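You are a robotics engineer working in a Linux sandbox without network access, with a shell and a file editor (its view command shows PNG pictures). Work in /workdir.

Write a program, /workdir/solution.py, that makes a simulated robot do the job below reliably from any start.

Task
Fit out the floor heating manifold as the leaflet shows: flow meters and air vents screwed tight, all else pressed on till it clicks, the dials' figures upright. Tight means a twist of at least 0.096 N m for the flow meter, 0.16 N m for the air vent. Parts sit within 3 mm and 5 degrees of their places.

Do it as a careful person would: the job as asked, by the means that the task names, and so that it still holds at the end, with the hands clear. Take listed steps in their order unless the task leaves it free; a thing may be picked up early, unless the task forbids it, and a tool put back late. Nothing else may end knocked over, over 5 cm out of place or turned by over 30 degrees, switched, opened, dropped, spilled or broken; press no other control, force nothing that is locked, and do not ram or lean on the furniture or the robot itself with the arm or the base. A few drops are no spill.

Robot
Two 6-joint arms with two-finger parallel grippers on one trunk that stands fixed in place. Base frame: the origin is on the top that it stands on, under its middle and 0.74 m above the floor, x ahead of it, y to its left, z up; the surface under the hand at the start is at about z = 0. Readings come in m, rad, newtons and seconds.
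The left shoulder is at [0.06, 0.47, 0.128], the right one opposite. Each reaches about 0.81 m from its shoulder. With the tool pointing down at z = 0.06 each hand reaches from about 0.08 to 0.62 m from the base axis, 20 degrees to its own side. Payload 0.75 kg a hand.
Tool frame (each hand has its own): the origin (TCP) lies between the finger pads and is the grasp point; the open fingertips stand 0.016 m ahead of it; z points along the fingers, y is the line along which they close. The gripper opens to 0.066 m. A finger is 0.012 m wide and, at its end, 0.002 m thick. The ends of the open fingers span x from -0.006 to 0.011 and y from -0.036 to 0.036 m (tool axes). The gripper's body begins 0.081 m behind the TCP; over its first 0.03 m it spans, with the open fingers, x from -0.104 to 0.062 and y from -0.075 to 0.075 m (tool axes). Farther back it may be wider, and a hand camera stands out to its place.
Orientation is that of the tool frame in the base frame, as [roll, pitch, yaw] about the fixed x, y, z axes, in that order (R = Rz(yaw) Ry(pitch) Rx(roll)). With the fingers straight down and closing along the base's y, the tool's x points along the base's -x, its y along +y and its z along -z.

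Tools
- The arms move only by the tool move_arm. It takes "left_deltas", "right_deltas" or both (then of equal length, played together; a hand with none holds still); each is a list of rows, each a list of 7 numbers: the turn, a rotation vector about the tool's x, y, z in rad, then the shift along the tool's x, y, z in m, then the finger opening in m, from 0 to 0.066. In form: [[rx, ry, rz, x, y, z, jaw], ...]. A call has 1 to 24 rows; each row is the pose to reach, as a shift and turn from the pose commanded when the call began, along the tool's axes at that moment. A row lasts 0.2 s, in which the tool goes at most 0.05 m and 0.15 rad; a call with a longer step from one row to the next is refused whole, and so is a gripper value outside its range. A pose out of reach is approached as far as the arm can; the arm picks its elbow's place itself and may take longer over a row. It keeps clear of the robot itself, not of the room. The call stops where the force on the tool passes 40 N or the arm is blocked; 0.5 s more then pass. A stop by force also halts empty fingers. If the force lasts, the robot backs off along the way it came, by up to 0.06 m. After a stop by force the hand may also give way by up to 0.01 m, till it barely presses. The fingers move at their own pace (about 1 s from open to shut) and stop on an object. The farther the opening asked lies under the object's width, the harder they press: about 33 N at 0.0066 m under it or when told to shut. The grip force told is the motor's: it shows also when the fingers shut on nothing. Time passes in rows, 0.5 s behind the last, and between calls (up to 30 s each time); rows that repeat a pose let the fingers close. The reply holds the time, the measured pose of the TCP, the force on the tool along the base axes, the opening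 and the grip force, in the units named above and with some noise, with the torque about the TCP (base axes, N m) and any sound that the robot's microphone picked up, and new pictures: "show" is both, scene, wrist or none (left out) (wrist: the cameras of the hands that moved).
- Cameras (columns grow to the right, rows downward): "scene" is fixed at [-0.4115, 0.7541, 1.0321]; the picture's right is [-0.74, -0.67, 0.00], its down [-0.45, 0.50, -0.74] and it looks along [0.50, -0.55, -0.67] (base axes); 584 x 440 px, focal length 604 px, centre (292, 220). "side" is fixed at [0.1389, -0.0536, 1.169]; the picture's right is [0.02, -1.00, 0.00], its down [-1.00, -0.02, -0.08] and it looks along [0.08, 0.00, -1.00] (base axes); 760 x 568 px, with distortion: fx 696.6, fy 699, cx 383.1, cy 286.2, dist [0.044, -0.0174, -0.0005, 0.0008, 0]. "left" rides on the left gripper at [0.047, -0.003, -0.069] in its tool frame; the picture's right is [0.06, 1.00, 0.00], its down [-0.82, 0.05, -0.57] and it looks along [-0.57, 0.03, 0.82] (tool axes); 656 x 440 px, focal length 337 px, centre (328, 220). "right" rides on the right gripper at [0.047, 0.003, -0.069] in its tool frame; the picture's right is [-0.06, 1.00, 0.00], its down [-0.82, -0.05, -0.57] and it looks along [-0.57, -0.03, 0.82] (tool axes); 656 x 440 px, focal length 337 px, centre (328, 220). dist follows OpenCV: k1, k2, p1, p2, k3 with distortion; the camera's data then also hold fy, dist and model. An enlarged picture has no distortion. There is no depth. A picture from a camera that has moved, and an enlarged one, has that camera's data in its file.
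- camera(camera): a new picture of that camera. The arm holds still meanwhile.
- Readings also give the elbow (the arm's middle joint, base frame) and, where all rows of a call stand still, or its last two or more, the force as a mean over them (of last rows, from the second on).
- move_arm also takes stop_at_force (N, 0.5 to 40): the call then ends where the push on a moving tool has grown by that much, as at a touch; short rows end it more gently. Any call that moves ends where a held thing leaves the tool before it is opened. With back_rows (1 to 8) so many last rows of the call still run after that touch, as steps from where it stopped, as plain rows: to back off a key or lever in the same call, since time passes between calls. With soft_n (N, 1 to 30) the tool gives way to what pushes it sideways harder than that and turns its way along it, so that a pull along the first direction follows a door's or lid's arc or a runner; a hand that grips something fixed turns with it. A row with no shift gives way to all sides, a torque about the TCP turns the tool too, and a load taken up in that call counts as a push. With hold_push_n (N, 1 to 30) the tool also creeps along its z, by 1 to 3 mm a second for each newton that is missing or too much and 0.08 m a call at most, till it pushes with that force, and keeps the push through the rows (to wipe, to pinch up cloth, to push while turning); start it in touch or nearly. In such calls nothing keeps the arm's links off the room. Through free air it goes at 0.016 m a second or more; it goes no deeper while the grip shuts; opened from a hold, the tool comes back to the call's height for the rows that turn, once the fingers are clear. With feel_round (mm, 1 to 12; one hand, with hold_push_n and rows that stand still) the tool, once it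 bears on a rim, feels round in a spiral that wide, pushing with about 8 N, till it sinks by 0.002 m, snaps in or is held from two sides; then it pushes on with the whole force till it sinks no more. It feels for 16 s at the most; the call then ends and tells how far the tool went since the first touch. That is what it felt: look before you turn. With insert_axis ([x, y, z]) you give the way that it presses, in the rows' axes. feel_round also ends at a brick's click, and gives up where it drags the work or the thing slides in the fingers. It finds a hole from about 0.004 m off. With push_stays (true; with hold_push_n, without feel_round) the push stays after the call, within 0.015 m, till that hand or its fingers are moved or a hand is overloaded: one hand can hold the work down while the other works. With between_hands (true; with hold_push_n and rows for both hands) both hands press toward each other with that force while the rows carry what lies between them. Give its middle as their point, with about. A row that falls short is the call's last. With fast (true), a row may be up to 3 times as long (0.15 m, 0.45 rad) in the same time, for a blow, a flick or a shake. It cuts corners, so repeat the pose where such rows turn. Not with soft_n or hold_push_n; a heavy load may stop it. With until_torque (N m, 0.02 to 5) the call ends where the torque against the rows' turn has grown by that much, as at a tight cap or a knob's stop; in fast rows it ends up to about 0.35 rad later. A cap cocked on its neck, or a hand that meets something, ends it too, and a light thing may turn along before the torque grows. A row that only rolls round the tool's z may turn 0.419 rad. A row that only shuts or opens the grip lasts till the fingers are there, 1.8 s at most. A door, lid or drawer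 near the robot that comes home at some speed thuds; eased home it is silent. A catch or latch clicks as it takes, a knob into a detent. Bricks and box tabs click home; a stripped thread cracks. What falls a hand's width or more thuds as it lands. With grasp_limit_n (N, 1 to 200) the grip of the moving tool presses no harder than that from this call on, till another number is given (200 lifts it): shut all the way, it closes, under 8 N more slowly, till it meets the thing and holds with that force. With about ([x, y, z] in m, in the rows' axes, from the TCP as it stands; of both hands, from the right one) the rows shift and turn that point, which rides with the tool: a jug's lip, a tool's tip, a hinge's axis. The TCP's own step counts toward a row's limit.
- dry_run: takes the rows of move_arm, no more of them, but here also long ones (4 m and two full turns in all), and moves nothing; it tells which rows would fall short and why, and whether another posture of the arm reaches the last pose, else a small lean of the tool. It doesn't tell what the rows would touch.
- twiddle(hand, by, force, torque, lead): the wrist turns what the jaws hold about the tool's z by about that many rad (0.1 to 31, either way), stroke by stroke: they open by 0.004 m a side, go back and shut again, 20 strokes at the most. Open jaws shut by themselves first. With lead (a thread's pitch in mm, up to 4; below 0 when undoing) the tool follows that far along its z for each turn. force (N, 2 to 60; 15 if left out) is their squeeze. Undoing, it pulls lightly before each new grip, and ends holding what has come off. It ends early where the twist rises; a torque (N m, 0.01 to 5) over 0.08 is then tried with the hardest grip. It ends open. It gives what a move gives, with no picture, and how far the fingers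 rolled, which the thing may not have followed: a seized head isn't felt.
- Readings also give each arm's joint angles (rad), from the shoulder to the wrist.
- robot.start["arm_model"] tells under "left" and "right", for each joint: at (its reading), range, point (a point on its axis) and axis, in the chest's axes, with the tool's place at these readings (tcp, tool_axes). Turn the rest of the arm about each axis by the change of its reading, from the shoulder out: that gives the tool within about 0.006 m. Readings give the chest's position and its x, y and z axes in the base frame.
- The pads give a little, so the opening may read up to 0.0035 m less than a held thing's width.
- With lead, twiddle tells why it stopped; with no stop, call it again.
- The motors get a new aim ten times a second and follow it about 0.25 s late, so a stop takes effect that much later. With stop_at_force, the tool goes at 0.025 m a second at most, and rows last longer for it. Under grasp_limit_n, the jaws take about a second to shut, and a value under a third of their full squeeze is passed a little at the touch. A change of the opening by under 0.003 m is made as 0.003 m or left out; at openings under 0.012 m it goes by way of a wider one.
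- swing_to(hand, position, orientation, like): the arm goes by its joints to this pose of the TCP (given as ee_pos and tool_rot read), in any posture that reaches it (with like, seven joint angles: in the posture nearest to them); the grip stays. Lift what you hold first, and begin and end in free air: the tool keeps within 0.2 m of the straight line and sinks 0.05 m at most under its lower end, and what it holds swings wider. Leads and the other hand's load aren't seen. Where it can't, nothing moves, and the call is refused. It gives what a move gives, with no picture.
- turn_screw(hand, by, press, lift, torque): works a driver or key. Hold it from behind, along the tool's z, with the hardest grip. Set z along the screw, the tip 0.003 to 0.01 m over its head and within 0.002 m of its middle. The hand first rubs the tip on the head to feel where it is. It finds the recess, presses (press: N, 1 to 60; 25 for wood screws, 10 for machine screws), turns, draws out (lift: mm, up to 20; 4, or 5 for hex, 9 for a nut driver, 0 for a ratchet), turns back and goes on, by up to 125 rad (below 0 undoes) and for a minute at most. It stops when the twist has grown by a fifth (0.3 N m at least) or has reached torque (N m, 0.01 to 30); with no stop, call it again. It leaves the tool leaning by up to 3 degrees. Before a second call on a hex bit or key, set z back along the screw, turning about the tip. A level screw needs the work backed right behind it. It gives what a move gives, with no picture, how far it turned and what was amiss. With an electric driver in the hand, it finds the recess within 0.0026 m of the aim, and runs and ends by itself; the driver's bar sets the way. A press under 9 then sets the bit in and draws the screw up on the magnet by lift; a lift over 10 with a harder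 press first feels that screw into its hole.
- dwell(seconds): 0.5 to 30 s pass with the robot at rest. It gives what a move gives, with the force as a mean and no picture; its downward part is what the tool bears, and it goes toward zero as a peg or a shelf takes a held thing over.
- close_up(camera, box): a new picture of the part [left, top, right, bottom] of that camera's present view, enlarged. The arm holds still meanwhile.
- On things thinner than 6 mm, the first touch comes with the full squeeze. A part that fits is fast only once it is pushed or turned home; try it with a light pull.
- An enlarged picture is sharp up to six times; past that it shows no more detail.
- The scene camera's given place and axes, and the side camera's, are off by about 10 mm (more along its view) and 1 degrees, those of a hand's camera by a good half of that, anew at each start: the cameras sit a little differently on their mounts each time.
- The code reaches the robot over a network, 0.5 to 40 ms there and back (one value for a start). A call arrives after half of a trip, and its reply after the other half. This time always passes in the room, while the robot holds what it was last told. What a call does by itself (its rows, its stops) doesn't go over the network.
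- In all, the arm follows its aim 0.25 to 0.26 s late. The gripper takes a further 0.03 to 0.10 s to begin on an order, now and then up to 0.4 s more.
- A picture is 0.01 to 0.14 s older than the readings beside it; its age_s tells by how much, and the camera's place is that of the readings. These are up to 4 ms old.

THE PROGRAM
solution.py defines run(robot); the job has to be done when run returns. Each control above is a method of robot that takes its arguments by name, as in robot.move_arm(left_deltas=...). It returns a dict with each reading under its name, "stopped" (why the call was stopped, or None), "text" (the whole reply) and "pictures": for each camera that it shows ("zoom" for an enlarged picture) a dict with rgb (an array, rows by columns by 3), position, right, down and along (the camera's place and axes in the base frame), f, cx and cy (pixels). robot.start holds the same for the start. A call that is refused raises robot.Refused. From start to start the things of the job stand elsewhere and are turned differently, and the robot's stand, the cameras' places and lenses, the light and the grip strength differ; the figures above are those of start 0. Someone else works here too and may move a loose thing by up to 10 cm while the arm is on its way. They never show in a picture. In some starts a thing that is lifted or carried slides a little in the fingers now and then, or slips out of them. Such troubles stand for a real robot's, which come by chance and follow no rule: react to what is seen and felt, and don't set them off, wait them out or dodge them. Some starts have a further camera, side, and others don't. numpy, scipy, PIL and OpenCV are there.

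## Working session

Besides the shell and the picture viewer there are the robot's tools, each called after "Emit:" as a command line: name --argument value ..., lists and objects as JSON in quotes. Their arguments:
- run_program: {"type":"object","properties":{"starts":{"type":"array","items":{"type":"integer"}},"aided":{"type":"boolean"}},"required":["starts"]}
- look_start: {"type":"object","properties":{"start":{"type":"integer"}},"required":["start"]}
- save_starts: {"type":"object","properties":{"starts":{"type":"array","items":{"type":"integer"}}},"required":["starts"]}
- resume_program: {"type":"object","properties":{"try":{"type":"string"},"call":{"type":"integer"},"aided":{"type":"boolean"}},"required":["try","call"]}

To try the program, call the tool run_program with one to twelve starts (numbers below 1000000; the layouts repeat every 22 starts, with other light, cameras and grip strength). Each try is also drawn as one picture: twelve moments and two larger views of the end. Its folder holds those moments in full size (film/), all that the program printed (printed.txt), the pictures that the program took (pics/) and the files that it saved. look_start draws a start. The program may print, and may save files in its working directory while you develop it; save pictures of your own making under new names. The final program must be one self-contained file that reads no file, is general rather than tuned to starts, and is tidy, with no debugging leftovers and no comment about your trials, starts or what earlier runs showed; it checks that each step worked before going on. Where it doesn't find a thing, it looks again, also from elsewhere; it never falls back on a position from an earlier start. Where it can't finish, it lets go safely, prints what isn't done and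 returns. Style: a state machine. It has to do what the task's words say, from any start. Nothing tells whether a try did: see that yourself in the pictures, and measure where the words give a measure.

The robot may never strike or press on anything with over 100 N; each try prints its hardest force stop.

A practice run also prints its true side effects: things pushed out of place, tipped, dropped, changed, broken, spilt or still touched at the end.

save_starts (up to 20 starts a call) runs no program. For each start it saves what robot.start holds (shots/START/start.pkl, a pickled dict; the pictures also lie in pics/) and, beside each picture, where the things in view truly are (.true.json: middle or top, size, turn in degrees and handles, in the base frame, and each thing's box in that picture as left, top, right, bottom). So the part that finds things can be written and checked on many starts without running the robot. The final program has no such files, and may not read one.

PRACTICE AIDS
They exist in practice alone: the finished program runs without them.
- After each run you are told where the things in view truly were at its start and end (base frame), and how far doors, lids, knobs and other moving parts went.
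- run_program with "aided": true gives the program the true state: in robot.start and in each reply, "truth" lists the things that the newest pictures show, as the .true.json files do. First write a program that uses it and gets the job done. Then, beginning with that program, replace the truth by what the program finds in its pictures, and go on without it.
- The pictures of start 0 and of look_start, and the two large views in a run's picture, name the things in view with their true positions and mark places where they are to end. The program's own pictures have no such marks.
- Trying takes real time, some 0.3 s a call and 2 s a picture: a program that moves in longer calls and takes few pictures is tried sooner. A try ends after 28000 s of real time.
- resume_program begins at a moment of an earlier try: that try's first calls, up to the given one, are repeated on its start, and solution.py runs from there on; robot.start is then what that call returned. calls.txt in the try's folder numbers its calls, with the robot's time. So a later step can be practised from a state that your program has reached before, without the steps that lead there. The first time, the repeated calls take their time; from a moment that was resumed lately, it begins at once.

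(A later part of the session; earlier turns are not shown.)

Emit:
run_program --starts '[1000,1001,1002,1003,1004,1005,1006,1007,1008,1009,1010,1011]'

```text
start 1000: the program ran to its end; ended at 984 s after 683 calls; force stops 0; side effects: none; picture: runs/038_start1000/film.png
truly, at the start (base frame, m): flow meter middle [0.166, -0.031, 0.011], turned 95.0 degrees; locking collar middle [0.24, -0.124, 0.008], turned -43.0 degrees; adapter ring middle [0.108, -0.284, 0.006], turned -54.0 degrees; valve actuator middle [0.397, -0.479, 0.026], turned -145.0 degrees; flow meter middle [0.535, -0.035, 0.011], turned 17.0 degrees; locking collar middle [0.215, -0.009, 0.008], turned -165.0 degrees; adapter ring middle [0.278, -0.639, 0.006], turned 70.0 degrees; valve actuator middle [0.365, -0.613, 0.026], turned -157.0 degrees; flow meter middle [0.351, 0.276, 0.011], turned 107.0 degrees; locking collar middle [0.514, -0.169, 0.008], turned -96.0 degrees; adapter ring middle [0.309, -0.402, 0.006], turned 113.0 degrees; valve actuator middle [0.51, -0.419, 0.026], turned 133.0 degrees; flow meter middle [0.398, 0.301, 0.011], turned 52.0 degrees; locking collar middle [0.467, -0.344, 0.008], turned -70.0 degrees; adapter ring middle [0.47, -0.56, 0.006], turned -134.0 degrees; valve actuator middle [0.678, -0.497, 0.026], turned 107.0 degrees
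truly, at the end (base frame, m): flow meter middle [0.415, -0.195, 0.134], turned -55.0 degrees; locking collar middle [0.415, -0.045, 0.121], turned -12.0 degrees; adapter ring middle [0.108, -0.284, 0.006], turned -54.0 degrees; valve actuator middle [0.397, -0.479, 0.026], turned -145.0 degrees; flow meter middle [0.415, -0.045, 0.134], turned 100.0 degrees; locking collar middle [0.415, -0.145, 0.121], turned -175.0 degrees; adapter ring middle [0.278, -0.639, 0.006], turned 70.0 degrees; valve actuator middle [0.365, -0.613, 0.026], turned -157.0 degrees; flow meter middle [0.415, -0.145, 0.134], turned 75.0 degrees; locking collar middle [0.415, -0.195, 0.121], turned -86.0 degrees; adapter ring middle [0.309, -0.402, 0.006], turned 113.0 degrees; valve actuator middle [0.51, -0.419, 0.026], turned 133.0 degrees; flow meter middle [0.415, -0.095, 0.134], turned 80.0 degrees; locking collar middle [0.415, -0.095, 0.121], turned -99.0 degrees; adapter ring middle [0.47, -0.56, 0.006], turned -134.0 degrees; valve actuator middle [0.678, -0.497, 0.026], turned 107.0 degrees
Not done: locking collar 3, air vent on the flow bar, air vent on the return bar, adapter ring 1, adapter ring 2, adapter ring 3, adapter ring 4, valve actuator 1, valve actuator 2, valve actuator 3, valve actuator 4, red dial on the flow bar, blue dial on the return bar

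start 1001: the program ran to its end; ended at 1559 s after 1197 calls; force stops 0; side effects: none; picture: runs/038_start1001/film.png
truly, at the start (base frame, m): flow meter middle [0.275, 0.284, 0.011], turned 92.0 degrees; locking collar middle [0.141, -0.254, 0.008], turned -164.0 degrees; adapter ring middle [0.214, -0.086, 0.006], turned -120.0 degrees; valve actuator middle [0.412, -0.384, 0.026], turned -94.0 degrees; flow meter middle [0.218, 0.016, 0.011], turned -145.0 degrees; locking collar middle [0.196, -0.34, 0.008], turned 92.0 degrees; adapter ring middle [0.516, -0.321, 0.006], turned -103.0 degrees; valve actuator middle [0.486, -0.402, 0.026], turned 35.0 degrees; flow meter middle [0.212, 0.207, 0.011], turned 100.0 degrees; locking collar middle [0.525, -0.22, 0.008], turned -144.0 degrees; adapter ring middle [0.122, -0.337, 0.006], turned -110.0 degrees; valve actuator middle [0.237, -0.488, 0.026], turned -22.0 degrees; flow meter middle [0.365, 0.303, 0.011], turned -94.0 degrees; locking collar middle [0.594, -0.361, 0.008], turned 178.0 degrees; adapter ring middle [0.428, -0.48, 0.006], turned 48.0 degrees; valve actuator middle [0.187, -0.598, 0.026], turned -65.0 degrees
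truly, at the end (base frame, m): flow meter middle [0.415, -0.095, 0.134], turned 159.0 degrees; locking collar middle [0.415, -0.145, 0.121], turned 176.0 degrees; adapter ring middle [0.315, -0.045, 0.104], turned -109.0 degrees; valve actuator middle [0.315, -0.195, 0.128], turned -13.0 degrees; flow meter middle [0.415, -0.195, 0.134], turned -25.0 degrees; locking collar middle [0.415, -0.095, 0.121], turned 92.0 degrees; adapter ring middle [0.315, -0.095, 0.104], turned -93.0 degrees; valve actuator middle [0.315, -0.145, 0.128], turned 92.0 degrees; flow meter middle [0.415, -0.045, 0.134], turned 85.0 degrees; locking collar middle [0.415, -0.195, 0.121], turned -144.0 degrees; adapter ring middle [0.315, -0.145, 0.104], turned -129.0 degrees; valve actuator middle [0.315, -0.045, 0.128], turned 48.0 degrees; flow meter middle [0.415, -0.145, 0.134], turned 64.0 degrees; locking collar middle [0.415, -0.045, 0.121], turned 179.0 degrees; adapter ring middle [0.315, -0.195, 0.104], turned 97.0 degrees; valve actuator middle [0.315, -0.095, 0.128], turned 43.0 degrees
Could not take the part: stopped in row 4 (right hand): the held thing left the tool; the commanded pose is now the measured one.
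Could not take the part: stopped in row 4 (right hand): the held thing left the tool; the commanded pose is now the measured one.
The manifold is fitted out.

start 1002: the program ran to its end; ended at 1725 s after 1312 calls; force stops 0; side effects: none; picture: runs/038_start1002/film.png
truly, at the start (base frame, m): flow meter middle [0.442, 0.099, 0.011], turned -130.0 degrees; locking collar middle [0.386, -0.36, 0.008], turned 45.0 degrees; adapter ring middle [0.343, -0.487, 0.006], turned -96.0 degrees; valve actuator middle [0.162, -0.251, 0.026], turned 105.0 degrees; flow meter middle [0.168, 0.255, 0.011], turned 138.0 degrees; locking collar middle [0.493, -0.19, 0.008], turned 96.0 degrees; adapter ring middle [0.43, -0.423, 0.006], turned 72.0 degrees; valve actuator middle [0.354, -0.225, 0.026], turned -55.0 degrees; flow meter middle [0.369, 0.24, 0.011], turned 97.0 degrees; locking collar middle [0.481, -0.018, 0.008], turned 60.0 degrees; adapter ring middle [0.245, -0.297, 0.006], turned -50.0 degrees; valve actuator middle [0.192, -0.415, 0.026], turned 64.0 degrees; flow meter middle [0.162, 0.369, 0.011], turned 77.0 degrees; locking collar middle [0.288, -0.226, 0.008], turned 177.0 degrees; adapter ring middle [0.129, -0.01, 0.006], turned 18.0 degrees; valve actuator middle [0.469, -0.344, 0.026], turned 19.0 degrees
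truly, at the end (base frame, m): flow meter middle [0.365, 0.105, 0.134], turned -101.0 degrees; locking collar middle [0.365, 0.005, 0.121], turned 64.0 degrees; adapter ring middle [0.265, -0.045, 0.104], turned -26.0 degrees; valve actuator middle [0.265, 0.005, 0.128], turned 105.0 degrees; flow meter middle [0.365, -0.045, 0.134], turned 148.0 degrees; locking collar middle [0.365, 0.105, 0.121], turned 137.0 degrees; adapter ring middle [0.265, 0.105, 0.104], turned -17.0 degrees; valve actuator middle [0.265, -0.045, 0.128], turned -25.0 degrees; flow meter middle [0.365, 0.055, 0.134], turned 84.0 degrees; locking collar middle [0.365, 0.055, 0.121], turned 70.0 degrees; adapter ring middle [0.265, 0.005, 0.104], turned -32.0 degrees; valve actuator middle [0.265, 0.105, 0.128], turned 94.0 degrees; flow meter middle [0.365, 0.005, 0.134], turned -175.0 degrees; locking collar middle [0.365, -0.045, 0.121], turned 64.0 degrees; adapter ring middle [0.265, 0.055, 0.104], turned 17.0 degrees; valve actuator middle [0.265, 0.055, 0.128], turned 69.0 degrees
The manifold is fitted out.

start 1003: the program ran to its end; ended at 1780 s after 1320 calls; force stops 0; side effects: none; picture: runs/038_start1003/film.png
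truly, at the start (base frame, m): flow meter middle [0.209, -0.049, 0.011], turned 179.0 degrees; locking collar middle [0.51, -0.163, 0.008], turned -22.0 degrees; adapter ring middle [0.513, -0.23, 0.006], turned 49.0 degrees; valve actuator middle [0.349, -0.392, 0.026], turned 132.0 degrees; flow meter middle [0.441, 0.399, 0.011], turned 171.0 degrees; locking collar middle [0.178, -0.169, 0.008], turned -147.0 degrees; adapter ring middle [0.503, -0.48, 0.006], turned 118.0 degrees; valve actuator middle [0.492, -0.355, 0.026], turned -42.0 degrees; flow meter middle [0.534, 0.117, 0.011], turned 65.0 degrees; locking collar middle [0.196, 0.059, 0.008], turned 122.0 degrees; adapter ring middle [0.37, -0.255, 0.006], turned 44.0 degrees; valve actuator middle [0.42, -0.532, 0.026], turned 88.0 degrees; flow meter middle [0.532, 0.043, 0.011], turned 18.0 degrees; locking collar middle [0.561, -0.292, 0.008], turned 5.0 degrees; adapter ring middle [0.221, -0.248, 0.006], turned 72.0 degrees; valve actuator middle [0.196, -0.388, 0.026], turned 104.0 degrees
truly, at the end (base frame, m): flow meter middle [0.415, 0.055, 0.134], turned -100.0 degrees; locking collar middle [0.415, 0.005, 0.121], turned -124.0 degrees; adapter ring middle [0.315, -0.095, 0.104], turned 69.0 degrees; valve actuator middle [0.315, -0.045, 0.128], turned -178.0 degrees; flow meter middle [0.415, -0.095, 0.134], turned 135.0 degrees; locking collar middle [0.415, -0.095, 0.121], turned 92.0 degrees; adapter ring middle [0.315, 0.055, 0.104], turned 178.0 degrees; valve actuator middle [0.315, 0.055, 0.128], turned 5.0 degrees; flow meter middle [0.415, 0.005, 0.134], turned -53.0 degrees; locking collar middle [0.415, 0.055, 0.121], turned 153.0 degrees; adapter ring middle [0.315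, -0.045, 0.104], turned 74.0 degrees; valve actuator middle [0.315, -0.095, 0.128], turned 157.0 degrees; flow meter middle [0.415, -0.045, 0.134], turned -180.0 degrees; locking collar middle [0.415, -0.045, 0.121], turned 55.0 degrees; adapter ring middle [0.315, 0.005, 0.104], turned -88.0 degrees; valve actuator middle [0.315, 0.005, 0.128], turned 4.0 degrees
Could not lay the part on the table for another grip: stopped in row 10 (left hand): the held thing left the tool; the commanded pose is now the measured one.
The manifold is fitted out.

start 1004: the program ran to its end; ended at 1613 s after 1248 calls; force stops 0; side effects: none; picture: runs/038_start1004/film.png
truly, at the start (base frame, m): flow meter middle [0.246, -0.179, 0.017], turned 133.0 degrees; locking collar middle [0.16, -0.131, 0.008], turned -126.0 degrees; adapter ring middle [0.54, -0.478, 0.006], turned 37.0 degrees; valve actuator middle [0.19, -0.323, 0.026], turned 4.0 degrees; flow meter middle [0.346, 0.104, 0.011], turned 69.0 degrees; locking collar middle [0.517, -0.196, 0.008], turned -159.0 degrees; adapter ring middle [0.35, -0.641, 0.006], turned -37.0 degrees; valve actuator middle [0.375, -0.457, 0.026], turned -70.0 degrees; flow meter middle [0.308, 0.269, 0.011], turned -118.0 degrees; locking collar middle [0.536, -0.37, 0.008], turned 72.0 degrees; adapter ring middle [0.512, -0.3, 0.006], turned -145.0 degrees; valve actuator middle [0.511, -0.598, 0.026], turned 41.0 degrees; flow meter middle [0.427, 0.302, 0.011], turned 94.0 degrees; locking collar middle [0.229, -0.083, 0.008], turned 96.0 degrees; adapter ring middle [0.217, -0.557, 0.006], turned 66.0 degrees; valve actuator middle [0.631, -0.399, 0.026], turned -16.0 degrees
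truly, at the end (base frame, m): flow meter middle [0.415, -0.095, 0.134], turned 105.0 degrees; locking collar middle [0.415, -0.095, 0.121], turned 43.0 degrees; adapter ring middle [0.315, -0.045, 0.104], turned 98.0 degrees; valve actuator middle [0.315, -0.045, 0.128], turned 13.0 degrees; flow meter middle [0.415, -0.195, 0.134], turned 106.0 degrees; locking collar middle [0.415, -0.045, 0.121], turned -178.0 degrees; adapter ring middle [0.315, -0.195, 0.104], turned 42.0 degrees; valve actuator middle [0.315, -0.095, 0.128], turned -10.0 degrees; flow meter middle [0.415, -0.045, 0.134], turned 85.0 degrees; locking collar middle [0.415, -0.195, 0.121], turned 132.0 degrees; adapter ring middle [0.315, -0.095, 0.104], turned -114.0 degrees; valve actuator middle [0.315, -0.145, 0.128], turned 121.0 degrees; flow meter middle [0.415, -0.145, 0.134], turned 86.0 degrees; locking collar middle [0.415, -0.145, 0.121], turned -4.0 degrees; adapter ring middle [0.315, -0.145, 0.104], turned 146.0 degrees; valve actuator middle [0.315, -0.195, 0.128], turned 24.0 degrees
The manifold is fitted out.

start 1005: the program ran to its end; ended at 1822 s after 1357 calls; force stops 0; side effects: none; picture: runs/038_start1005/film.png
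truly, at the start (base frame, m): flow meter middle [0.221, -0.068, 0.011], turned -115.0 degrees; locking collar middle [0.538, -0.272, 0.008], turned 8.0 degrees; adapter ring middle [0.569, -0.521, 0.006], turned -32.0 degrees; valve actuator middle [0.344, -0.462, 0.026], turned -45.0 degrees; flow meter middle [0.218, 0.039, 0.011], turned -131.0 degrees; locking collar middle [0.274, -0.342, 0.008], turned 169.0 degrees; adapter ring middle [0.499, -0.134, 0.006], turned 167.0 degrees; valve actuator middle [0.51, -0.349, 0.026], turned -159.0 degrees; flow meter middle [0.547, 0.287, 0.011], turned 15.0 degrees; locking collar middle [0.167, -0.32, 0.008], turned -76.0 degrees; adapter ring middle [0.485, -0.216, 0.006], turned -107.0 degrees; valve actuator middle [0.185, -0.224, 0.026], turned -162.0 degrees; flow meter middle [0.476, 0.117, 0.011], turned -162.0 degrees; locking collar middle [0.545, -0.215, 0.008], turned 70.0 degrees; adapter ring middle [0.678, -0.353, 0.006], turned -125.0 degrees; valve actuator middle [0.278, -0.554, 0.026], turned 50.0 degrees
truly, at the end (base frame, m): flow meter middle [0.415, -0.095, 0.134], turned 159.0 degrees; locking collar middle [0.415, -0.045, 0.121], turned 59.0 degrees; adapter ring middle [0.315, 0.005, 0.104], turned -89.0 degrees; valve actuator middle [0.315, 0.005, 0.128], turned 3.0 degrees; flow meter middle [0.415, -0.045, 0.134], turned -165.0 degrees; locking collar middle [0.415, -0.145, 0.121], turned -175.0 degrees; adapter ring middle [0.315, -0.045, 0.104], turned -165.0 degrees; valve actuator middle [0.315, -0.095, 0.128], turned -109.0 degrees; flow meter middle [0.415, -0.145, 0.134], turned -40.0 degrees; locking collar middle [0.415, -0.095, 0.121], turned -26.0 degrees; adapter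 ring middle [0.315, -0.095, 0.104], turned -77.0 degrees; valve actuator middle [0.315, -0.045, 0.128], turned -162.0 degrees; flow meter middle [0.415, 0.005, 0.134], turned 90.0 degrees; locking collar middle [0.415, 0.005, 0.121], turned 11.0 degrees; adapter ring middle [0.315, -0.145, 0.104], turned -52.0 degrees; valve actuator middle [0.315, -0.145, 0.128], turned 131.0 degrees
Could not take the part: stopped in row 4 (left hand): the held thing left the tool; the commanded pose is now the measured one.
The manifold is fitted out.

start 1006: the program ran to its end; ended at 1870 s after 1347 calls; force stops 0; side effects: none; picture: runs/038_start1006/film.png
truly, at the start (base frame, m): flow meter middle [0.451, 0.186, 0.011], turned -98.0 degrees; locking collar middle [0.116, -0.031, 0.008], turned -101.0 degrees; adapter ring middle [0.074, -0.319, 0.006], turned 125.0 degrees; valve actuator middle [0.233, -0.341, 0.026], turned 80.0 degrees; flow meter middle [0.384, -0.065, 0.011], turned 86.0 degrees; locking collar middle [0.516, -0.321, 0.008], turned -2.0 degrees; adapter ring middle [0.489, -0.422, 0.006], turned 80.0 degrees; valve actuator middle [0.412, -0.266, 0.026], turned 47.0 degrees; flow meter middle [0.472, 0.379, 0.011], turned 72.0 degrees; locking collar middle [0.261, -0.538, 0.008], turned 45.0 degrees; adapter ring middle [0.327, -0.277, 0.006], turned 139.0 degrees; valve actuator middle [0.416, -0.174, 0.026], turned -146.0 degrees; flow meter middle [0.375, 0.169, 0.011], turned 14.0 degrees; locking collar middle [0.44, 0.004, 0.008], turned 61.0 degrees; adapter ring middle [0.397, -0.354, 0.006], turned 17.0 degrees; valve actuator middle [0.094, -0.172, 0.026], turned -122.0 degrees
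truly, at the end (base frame, m): flow meter middle [0.315, -0.095, 0.134], turned 44.0 degrees; locking collar middle [0.315, -0.045, 0.121], turned -162.0 degrees; adapter ring middle [0.215, 0.055, 0.104], turned -44.0 degrees; valve actuator middle [0.215, 0.005, 0.128], turned 120.0 degrees; flow meter middle [0.315, 0.005, 0.134], turned -56.0 degrees; locking collar middle [0.315, -0.095, 0.121], turned 29.0 degrees; adapter ring middle [0.215, -0.095, 0.104], turned 138.0 degrees; valve actuator middle [0.215, -0.045, 0.128], turned 87.0 degrees; flow meter middle [0.315, 0.055, 0.134], turned 15.0 degrees; locking collar middle [0.315, 0.055, 0.121], turned -7.0 degrees; adapter ring middle [0.215, 0.005, 0.104], turned 178.0 degrees; valve actuator middle [0.215, -0.095, 0.128], turned -126.0 degrees; flow meter middle [0.315, -0.045, 0.134], turned -161.0 degrees; locking collar middle [0.315, 0.005, 0.121], turned 90.0 degrees; adapter ring middle [0.215, -0.045, 0.104], turned 67.0 degrees; valve actuator middle [0.215, 0.055, 0.128], turned -122.0 degrees
Could not take the part: the fingers met something.
Could not bring the part over its seat: stopped in row 6 (right hand): the held thing left the tool; the commanded pose is now the measured one.
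Could not bring the part over its seat: stopped in row 6 (left hand): the held thing left the tool; the commanded pose is now the measured one.
The manifold is fitted out.

start 1007: the program ran to its end; ended at 1736 s after 1347 calls; force stops 0; side effects: none; picture: runs/038_start1007/film.png
truly, at the start (base frame, m): flow meter middle [0.28, 0.248, 0.011], turned 53.0 degrees; locking collar middle [0.503, -0.021, 0.008], turned 42.0 degrees; adapter ring middle [0.22, -0.259, 0.006], turned -98.0 degrees; valve actuator middle [0.194, -0.437, 0.026], turned 41.0 degrees; flow meter middle [0.459, 0.208, 0.011], turned -76.0 degrees; locking collar middle [0.472, -0.154, 0.008], turned -53.0 degrees; adapter ring middle [0.513, -0.373, 0.006], turned 66.0 degrees; valve actuator middle [0.125, -0.298, 0.026], turned -152.0 degrees; flow meter middle [0.496, 0.321, 0.011], turned 51.0 degrees; locking collar middle [0.425, -0.265, 0.008], turned 96.0 degrees; adapter ring middle [0.138, 0.012, 0.006], turned -98.0 degrees; valve actuator middle [0.352, -0.342, 0.026], turned 52.0 degrees; flow meter middle [0.2, 0.408, 0.011], turned 52.0 degrees; locking collar middle [0.147, -0.188, 0.008], turned -165.0 degrees; adapter ring middle [0.375, -0.421, 0.006], turned 100.0 degrees; valve actuator middle [0.442, -0.4, 0.026], turned 148.0 degrees
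truly, at the end (base frame, m): flow meter middle [0.365, -0.045, 0.134], turned -146.0 degrees; locking collar middle [0.365, 0.105, 0.121], turned -24.0 degrees; adapter ring middle [0.265, 0.005, 0.104], turned -78.0 degrees; valve actuator middle [0.265, 0.105, 0.128], turned -29.0 degrees; flow meter middle [0.365, 0.105, 0.134], turned -75.0 degrees; locking collar middle [0.365, 0.005, 0.121], turned -34.0 degrees; adapter ring middle [0.265, 0.105, 0.104], turned -44.0 degrees; valve actuator middle [0.265, 0.055, 0.128], turned -141.0 degrees; flow meter middle [0.365, 0.055, 0.134], turned -70.0 degrees; locking collar middle [0.365, 0.055, 0.121], turned -15.0 degrees; adapter ring middle [0.265, 0.055, 0.104], turned -78.0 degrees; valve actuator middle [0.265, 0.005, 0.128], turned 101.0 degrees; flow meter middle [0.365, 0.005, 0.134], turned -60.0 degrees; locking collar middle [0.365, -0.045, 0.121], turned 76.0 degrees; adapter ring middle [0.265, -0.045, 0.104], turned 150.0 degrees; valve actuator middle [0.265, -0.045, 0.128], turned -162.0 degrees
Could not lay the part on the table for another grip: stopped in row 11 (left hand): the held thing left the tool; the commanded pose is now the measured one.
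The manifold is fitted out.

start 1008: the program ran to its end; ended at 1428 s after 1111 calls; force stops 0; side effects: none; picture: runs/038_start1008/film.png
truly, at the start (base frame, m): flow meter middle [0.088, 0.029, 0.011], turned -123.0 degrees; locking collar middle [0.454, -0.599, 0.008], turned -166.0 degrees; adapter ring middle [0.264, -0.447, 0.006], turned 134.0 degrees; valve actuator middle [0.427, -0.335, 0.026], turned 49.0 degrees; flow meter middle [0.461, -0.065, 0.011], turned 17.0 degrees; locking collar middle [0.417, -0.449, 0.008], turned -37.0 degrees; adapter ring middle [0.182, -0.442, 0.006], turned -113.0 degrees; valve actuator middle [0.33, -0.594, 0.026], turned 176.0 degrees; flow meter middle [0.118, 0.129, 0.011], turned -70.0 degrees; locking collar middle [0.292, -0.373, 0.008], turned -90.0 degrees; adapter ring middle [0.038, -0.2, 0.006], turned 35.0 degrees; valve actuator middle [0.516, -0.441, 0.026], turned -43.0 degrees; flow meter middle [0.193, 0.096, 0.011], turned 110.0 degrees; locking collar middle [0.441, -0.154, 0.008], turned -176.0 degrees; adapter ring middle [0.334, -0.466, 0.006], turned 180.0 degrees; valve actuator middle [0.429, -0.218, 0.026], turned 135.0 degrees
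truly, at the end (base frame, m): flow meter middle [0.315, -0.095, 0.134], turned 75.0 degrees; locking collar middle [0.315, -0.195, 0.121], turned -96.0 degrees; adapter ring middle [0.215, -0.045, 0.104], turned -166.0 degrees; valve actuator middle [0.215, -0.095, 0.128], turned 99.0 degrees; flow meter middle [0.315, -0.045, 0.134], turned -51.0 degrees; locking collar middle [0.315, -0.095, 0.121], turned 23.0 degrees; adapter ring middle [0.215, -0.195, 0.104], turned -13.0 degrees; valve actuator middle [0.215, -0.045, 0.128], turned -93.0 degrees; flow meter middle [0.315, -0.145, 0.134], turned 44.0 degrees; locking collar middle [0.315, -0.045, 0.121], turned -50.0 degrees; adapter ring middle [0.215, -0.145, 0.104], turned 4.0 degrees; valve actuator middle [0.215, -0.195, 0.128], turned 17.0 degrees; flow meter middle [0.315, -0.195, 0.134], turned -39.0 degrees; locking collar middle [0.315, -0.145, 0.121], turned -176.0 degrees; adapter ring middle [0.215, -0.095, 0.104], turned -109.0 degrees; valve actuator middle [0.215, -0.145, 0.128], turned 175.0 degrees
The manifold is fitted out.

start 1009: the program ran to its end; ended at 1801 s after 1334 calls; force stops 0; side effects: none; picture: runs/038_start1009/film.png
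truly, at the start (base frame, m): flow meter middle [0.205, 0.263, 0.011], turned 117.0 degrees; locking collar middle [0.669, -0.466, 0.008], turned -156.0 degrees; adapter ring middle [0.121, -0.225, 0.006], turned -60.0 degrees; valve actuator middle [0.298, -0.523, 0.026], turned -6.0 degrees; flow meter middle [0.189, 0.14, 0.011], turned 75.0 degrees; locking collar middle [0.518, -0.21, 0.008], turned -156.0 degrees; adapter ring middle [0.349, -0.35, 0.006], turned -60.0 degrees; valve actuator middle [0.479, -0.406, 0.026], turned 99.0 degrees; flow meter middle [0.271, 0.276, 0.011], turned 13.0 degrees; locking collar middle [0.572, -0.402, 0.008], turned 169.0 degrees; adapter ring middle [0.241, -0.587, 0.006], turned 28.0 degrees; valve actuator middle [0.645, -0.392, 0.026], turned 134.0 degrees; flow meter middle [0.194, 0.091, 0.011], turned -180.0 degrees; locking collar middle [0.524, -0.117, 0.008], turned 89.0 degrees; adapter ring middle [0.515, -0.272, 0.006], turned 23.0 degrees; valve actuator middle [0.392, -0.57, 0.026], turned -176.0 degrees
truly, at the end (base frame, m): flow meter middle [0.415, -0.095, 0.134], turned 94.0 degrees; locking collar middle [0.415, -0.045, 0.121], turned -66.0 degrees; adapter ring middle [0.315, -0.095, 0.104], turned -81.0 degrees; valve actuator middle [0.315, -0.045, 0.128], turned 67.0 degrees; flow meter middle [0.415, -0.045, 0.134], turned 85.0 degrees; locking collar middle [0.415, -0.145, 0.121], turned -145.0 degrees; adapter ring middle [0.315, -0.145, 0.104], turned 50.0 degrees; valve actuator middle [0.315, -0.145, 0.128], turned 149.0 degrees; flow meter middle [0.415, -0.145, 0.134], turned 115.0 degrees; locking collar middle [0.415, -0.095, 0.121], turned 109.0 degrees; adapter ring middle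 [0.315, -0.045, 0.104], turned 117.0 degrees; valve actuator middle [0.315, -0.195, 0.128], turned -29.0 degrees; flow meter middle [0.415, -0.195, 0.134], turned -55.0 degrees; locking collar middle [0.415, -0.195, 0.121], turned 39.0 degrees; adapter ring middle [0.315, -0.195, 0.104], turned 43.0 degrees; valve actuator middle [0.315, -0.095, 0.128], turned -98.0 degrees
The manifold is fitted out.

start 1010: the program ran to its end; ended at 1578 s after 1238 calls; force stops 0; side effects: none; picture: runs/038_start1010/film.png
truly, at the start (base frame, m): flow meter middle [0.23, 0.039, 0.011], turned -176.0 degrees; locking collar middle [0.205, -0.494, 0.008], turned 36.0 degrees; adapter ring middle [0.197, -0.592, 0.006], turned 114.0 degrees; valve actuator middle [0.187, -0.295, 0.026], turned -159.0 degrees; flow meter middle [0.182, 0.108, 0.011], turned 120.0 degrees; locking collar middle [0.318, -0.59, 0.008], turned -112.0 degrees; adapter ring middle [0.595, -0.476, 0.006], turned 101.0 degrees; valve actuator middle [0.423, -0.447, 0.026], turned -83.0 degrees; flow meter middle [0.432, 0.104, 0.011], turned 83.0 degrees; locking collar middle [0.463, -0.552, 0.008], turned 81.0 degrees; adapter ring middle [0.299, -0.495, 0.006], turned 64.0 degrees; valve actuator middle [0.515, -0.348, 0.026], turned -141.0 degrees; flow meter middle [0.549, 0.045, 0.011], turned -67.0 degrees; locking collar middle [0.197, -0.112, 0.008], turned -141.0 degrees; adapter ring middle [0.53, -0.208, 0.006], turned -28.0 degrees; valve actuator middle [0.436, -0.659, 0.026], turned 88.0 degrees
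truly, at the end (base frame, m): flow meter middle [0.415, -0.045, 0.134], turned 75.0 degrees; locking collar middle [0.415, -0.145, 0.121], turned 86.0 degrees; adapter ring middle [0.315, -0.045, 0.104], turned -145.0 degrees; valve actuator middle [0.315, -0.045, 0.128], turned -159.0 degrees; flow meter middle [0.415, -0.095, 0.134], turned 176.0 degrees; locking collar middle [0.415, -0.195, 0.121], turned -42.0 degrees; adapter ring middle [0.315, -0.195, 0.104], turned 151.0 degrees; valve actuator middle [0.315, -0.095, 0.128], turned -33.0 degrees; flow meter middle [0.415, -0.195, 0.134], turned 50.0 degrees; locking collar middle [0.415, -0.045, 0.121], turned 171.0 degrees; adapter ring middle [0.315, -0.095, 0.104], turned 125.0 degrees; valve actuator middle [0.315, -0.195, 0.128], turned -101.0 degrees; flow meter middle [0.415, -0.145, 0.134], turned -55.0 degrees; locking collar middle [0.415, -0.095, 0.121], turned -101.0 degrees; adapter ring middle [0.315, -0.145, 0.104], turned -17.0 degrees; valve actuator middle [0.315, -0.145, 0.128], turned 168.0 degrees
The manifold is fitted out.

start 1011: the program ran to its end; ended at 1506 s after 1151 calls; force stops 0; side effects: none; picture: runs/038_start1011/film.png
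truly, at the start (base frame, m): flow meter middle [0.454, 0.098, 0.011], turned 168.0 degrees; locking collar middle [0.344, -0.463, 0.008], turned 0.0 degrees; adapter ring middle [0.108, -0.297, 0.006], turned -180.0 degrees; valve actuator middle [0.384, -0.396, 0.026], turned 171.0 degrees; flow meter middle [0.243, 0.298, 0.011], turned -4.0 degrees; locking collar middle [0.384, -0.564, 0.008], turned 89.0 degrees; adapter ring middle [0.219, -0.387, 0.006], turned 71.0 degrees; valve actuator middle [0.62, -0.51, 0.026], turned -55.0 degrees; flow meter middle [0.338, 0.283, 0.011], turned -176.0 degrees; locking collar middle [0.292, -0.384, 0.008], turned -74.0 degrees; adapter ring middle [0.203, -0.136, 0.006], turned -89.0 degrees; valve actuator middle [0.231, -0.534, 0.026], turned 151.0 degrees; flow meter middle [0.236, 0.148, 0.011], turned 135.0 degrees; locking collar middle [0.51, -0.117, 0.008], turned 106.0 degrees; adapter ring middle [0.463, -0.433, 0.006], turned -58.0 degrees; valve actuator middle [0.59, -0.401, 0.026], turned -116.0 degrees
truly, at the end (base frame, m): flow meter middle [0.415, -0.045, 0.134], turned 180.0 degrees; locking collar middle [0.415, -0.145, 0.121], turned 50.0 degrees; adapter ring middle [0.315, -0.045, 0.104], turned 168.0 degrees; valve actuator middle [0.315, -0.095, 0.128], turned -139.0 degrees; flow meter middle [0.415, -0.195, 0.134], turned 135.0 degrees; locking collar middle [0.415, -0.195, 0.121], turned 158.0 degrees; adapter ring middle [0.315, -0.195, 0.104], turned 62.0 degrees; valve actuator middle [0.315, -0.195, 0.128], turned 5.0 degrees; flow meter middle [0.415, -0.145, 0.134], turned 135.0 degrees; locking collar middle [0.415, -0.095, 0.121], turned 16.0 degrees; adapter ring middle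 [0.315, -0.095, 0.104], turned -110.0 degrees; valve actuator middle [0.315, -0.045, 0.128], turned -129.0 degrees; flow meter middle [0.415, -0.095, 0.134], turned 145.0 degrees; locking collar middle [0.415, -0.045, 0.121], turned 66.0 degrees; adapter ring middle [0.315, -0.145, 0.104], turned -8.0 degrees; valve actuator middle [0.315, -0.145, 0.128], turned -56.0 degrees
The manifold is fitted out.
```

```bash
cd /workdir; md5sum solution.py final_v1.py; ls runs | tail -15; ls runs/038_start1000; cat runs/038_start1000/printed.txt; ls runs/038_start1000/pics | tail -60; wc -l src/*
```

```text
43233c38afe7760171b52e344b90d098  solution.py
43233c38afe7760171b52e344b90d098  final_v1.py
037_start121
037_start122
037_start126
038_start1000
038_start1001
038_start1002
038_start1003
038_start1004
038_start1005
038_start1006
038_start1007
038_start1008
038_start1009
038_start1010
038_start1011
calls.txt
film
film.png
pics
printed.txt
solution.py
Not done: locking collar 3, air vent on the flow bar, air vent on the return bar, adapter ring 1, adapter ring 2, adapter ring 3, adapter ring 4, valve actuator 1, valve actuator 2, valve actuator 3, valve actuator 4, red dial on the flow bar, blue dial on the return bar
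633_right.json
633_right.png
637_left.json
637_left.png
641_right.json
641_right.png
645_left.json
645_left.png
649_right.json
649_right.png
652_right.json
652_right.png
656_right.json
656_right.png
659_right.json
659_right.png
663_left.json
663_left.png
667_right.json
667_right.png
670_right.json
670_right.png
673_right.json
673_right.png
677_right.json
677_right.png
680_right.json
680_right.png
684_left.json
684_left.png
687_left.json
687_left.png
690_left.json
690_left.png
694_right.json
694_right.png
698_left.json
698_left.png
702_left.json
702_left.png
706_right.json
706_right.png
709_right.json
709_right.png
712_right.json
712_right.png
715_right.json
715_right.png
719_left.json
719_left.png
722_left.json
722_left.png
727_right.json
727_right.png
730_right.json
730_right.png
734_left.json
734_left.png
738_right.json
738_right.png
   115 src/a_base.py
   235 src/b_shapes.py
    94 src/c_bench.py
   145 src/c_parts.py
   168 src/d_view.py
   257 src/d_xfind.py
   181 src/e_hand.py
   214 src/f_plan.py
   182 src/g_arm.py
   266 src/h_room.py
   194 src/i_choose.py
   449 src/j_job.py
  2500 total
```

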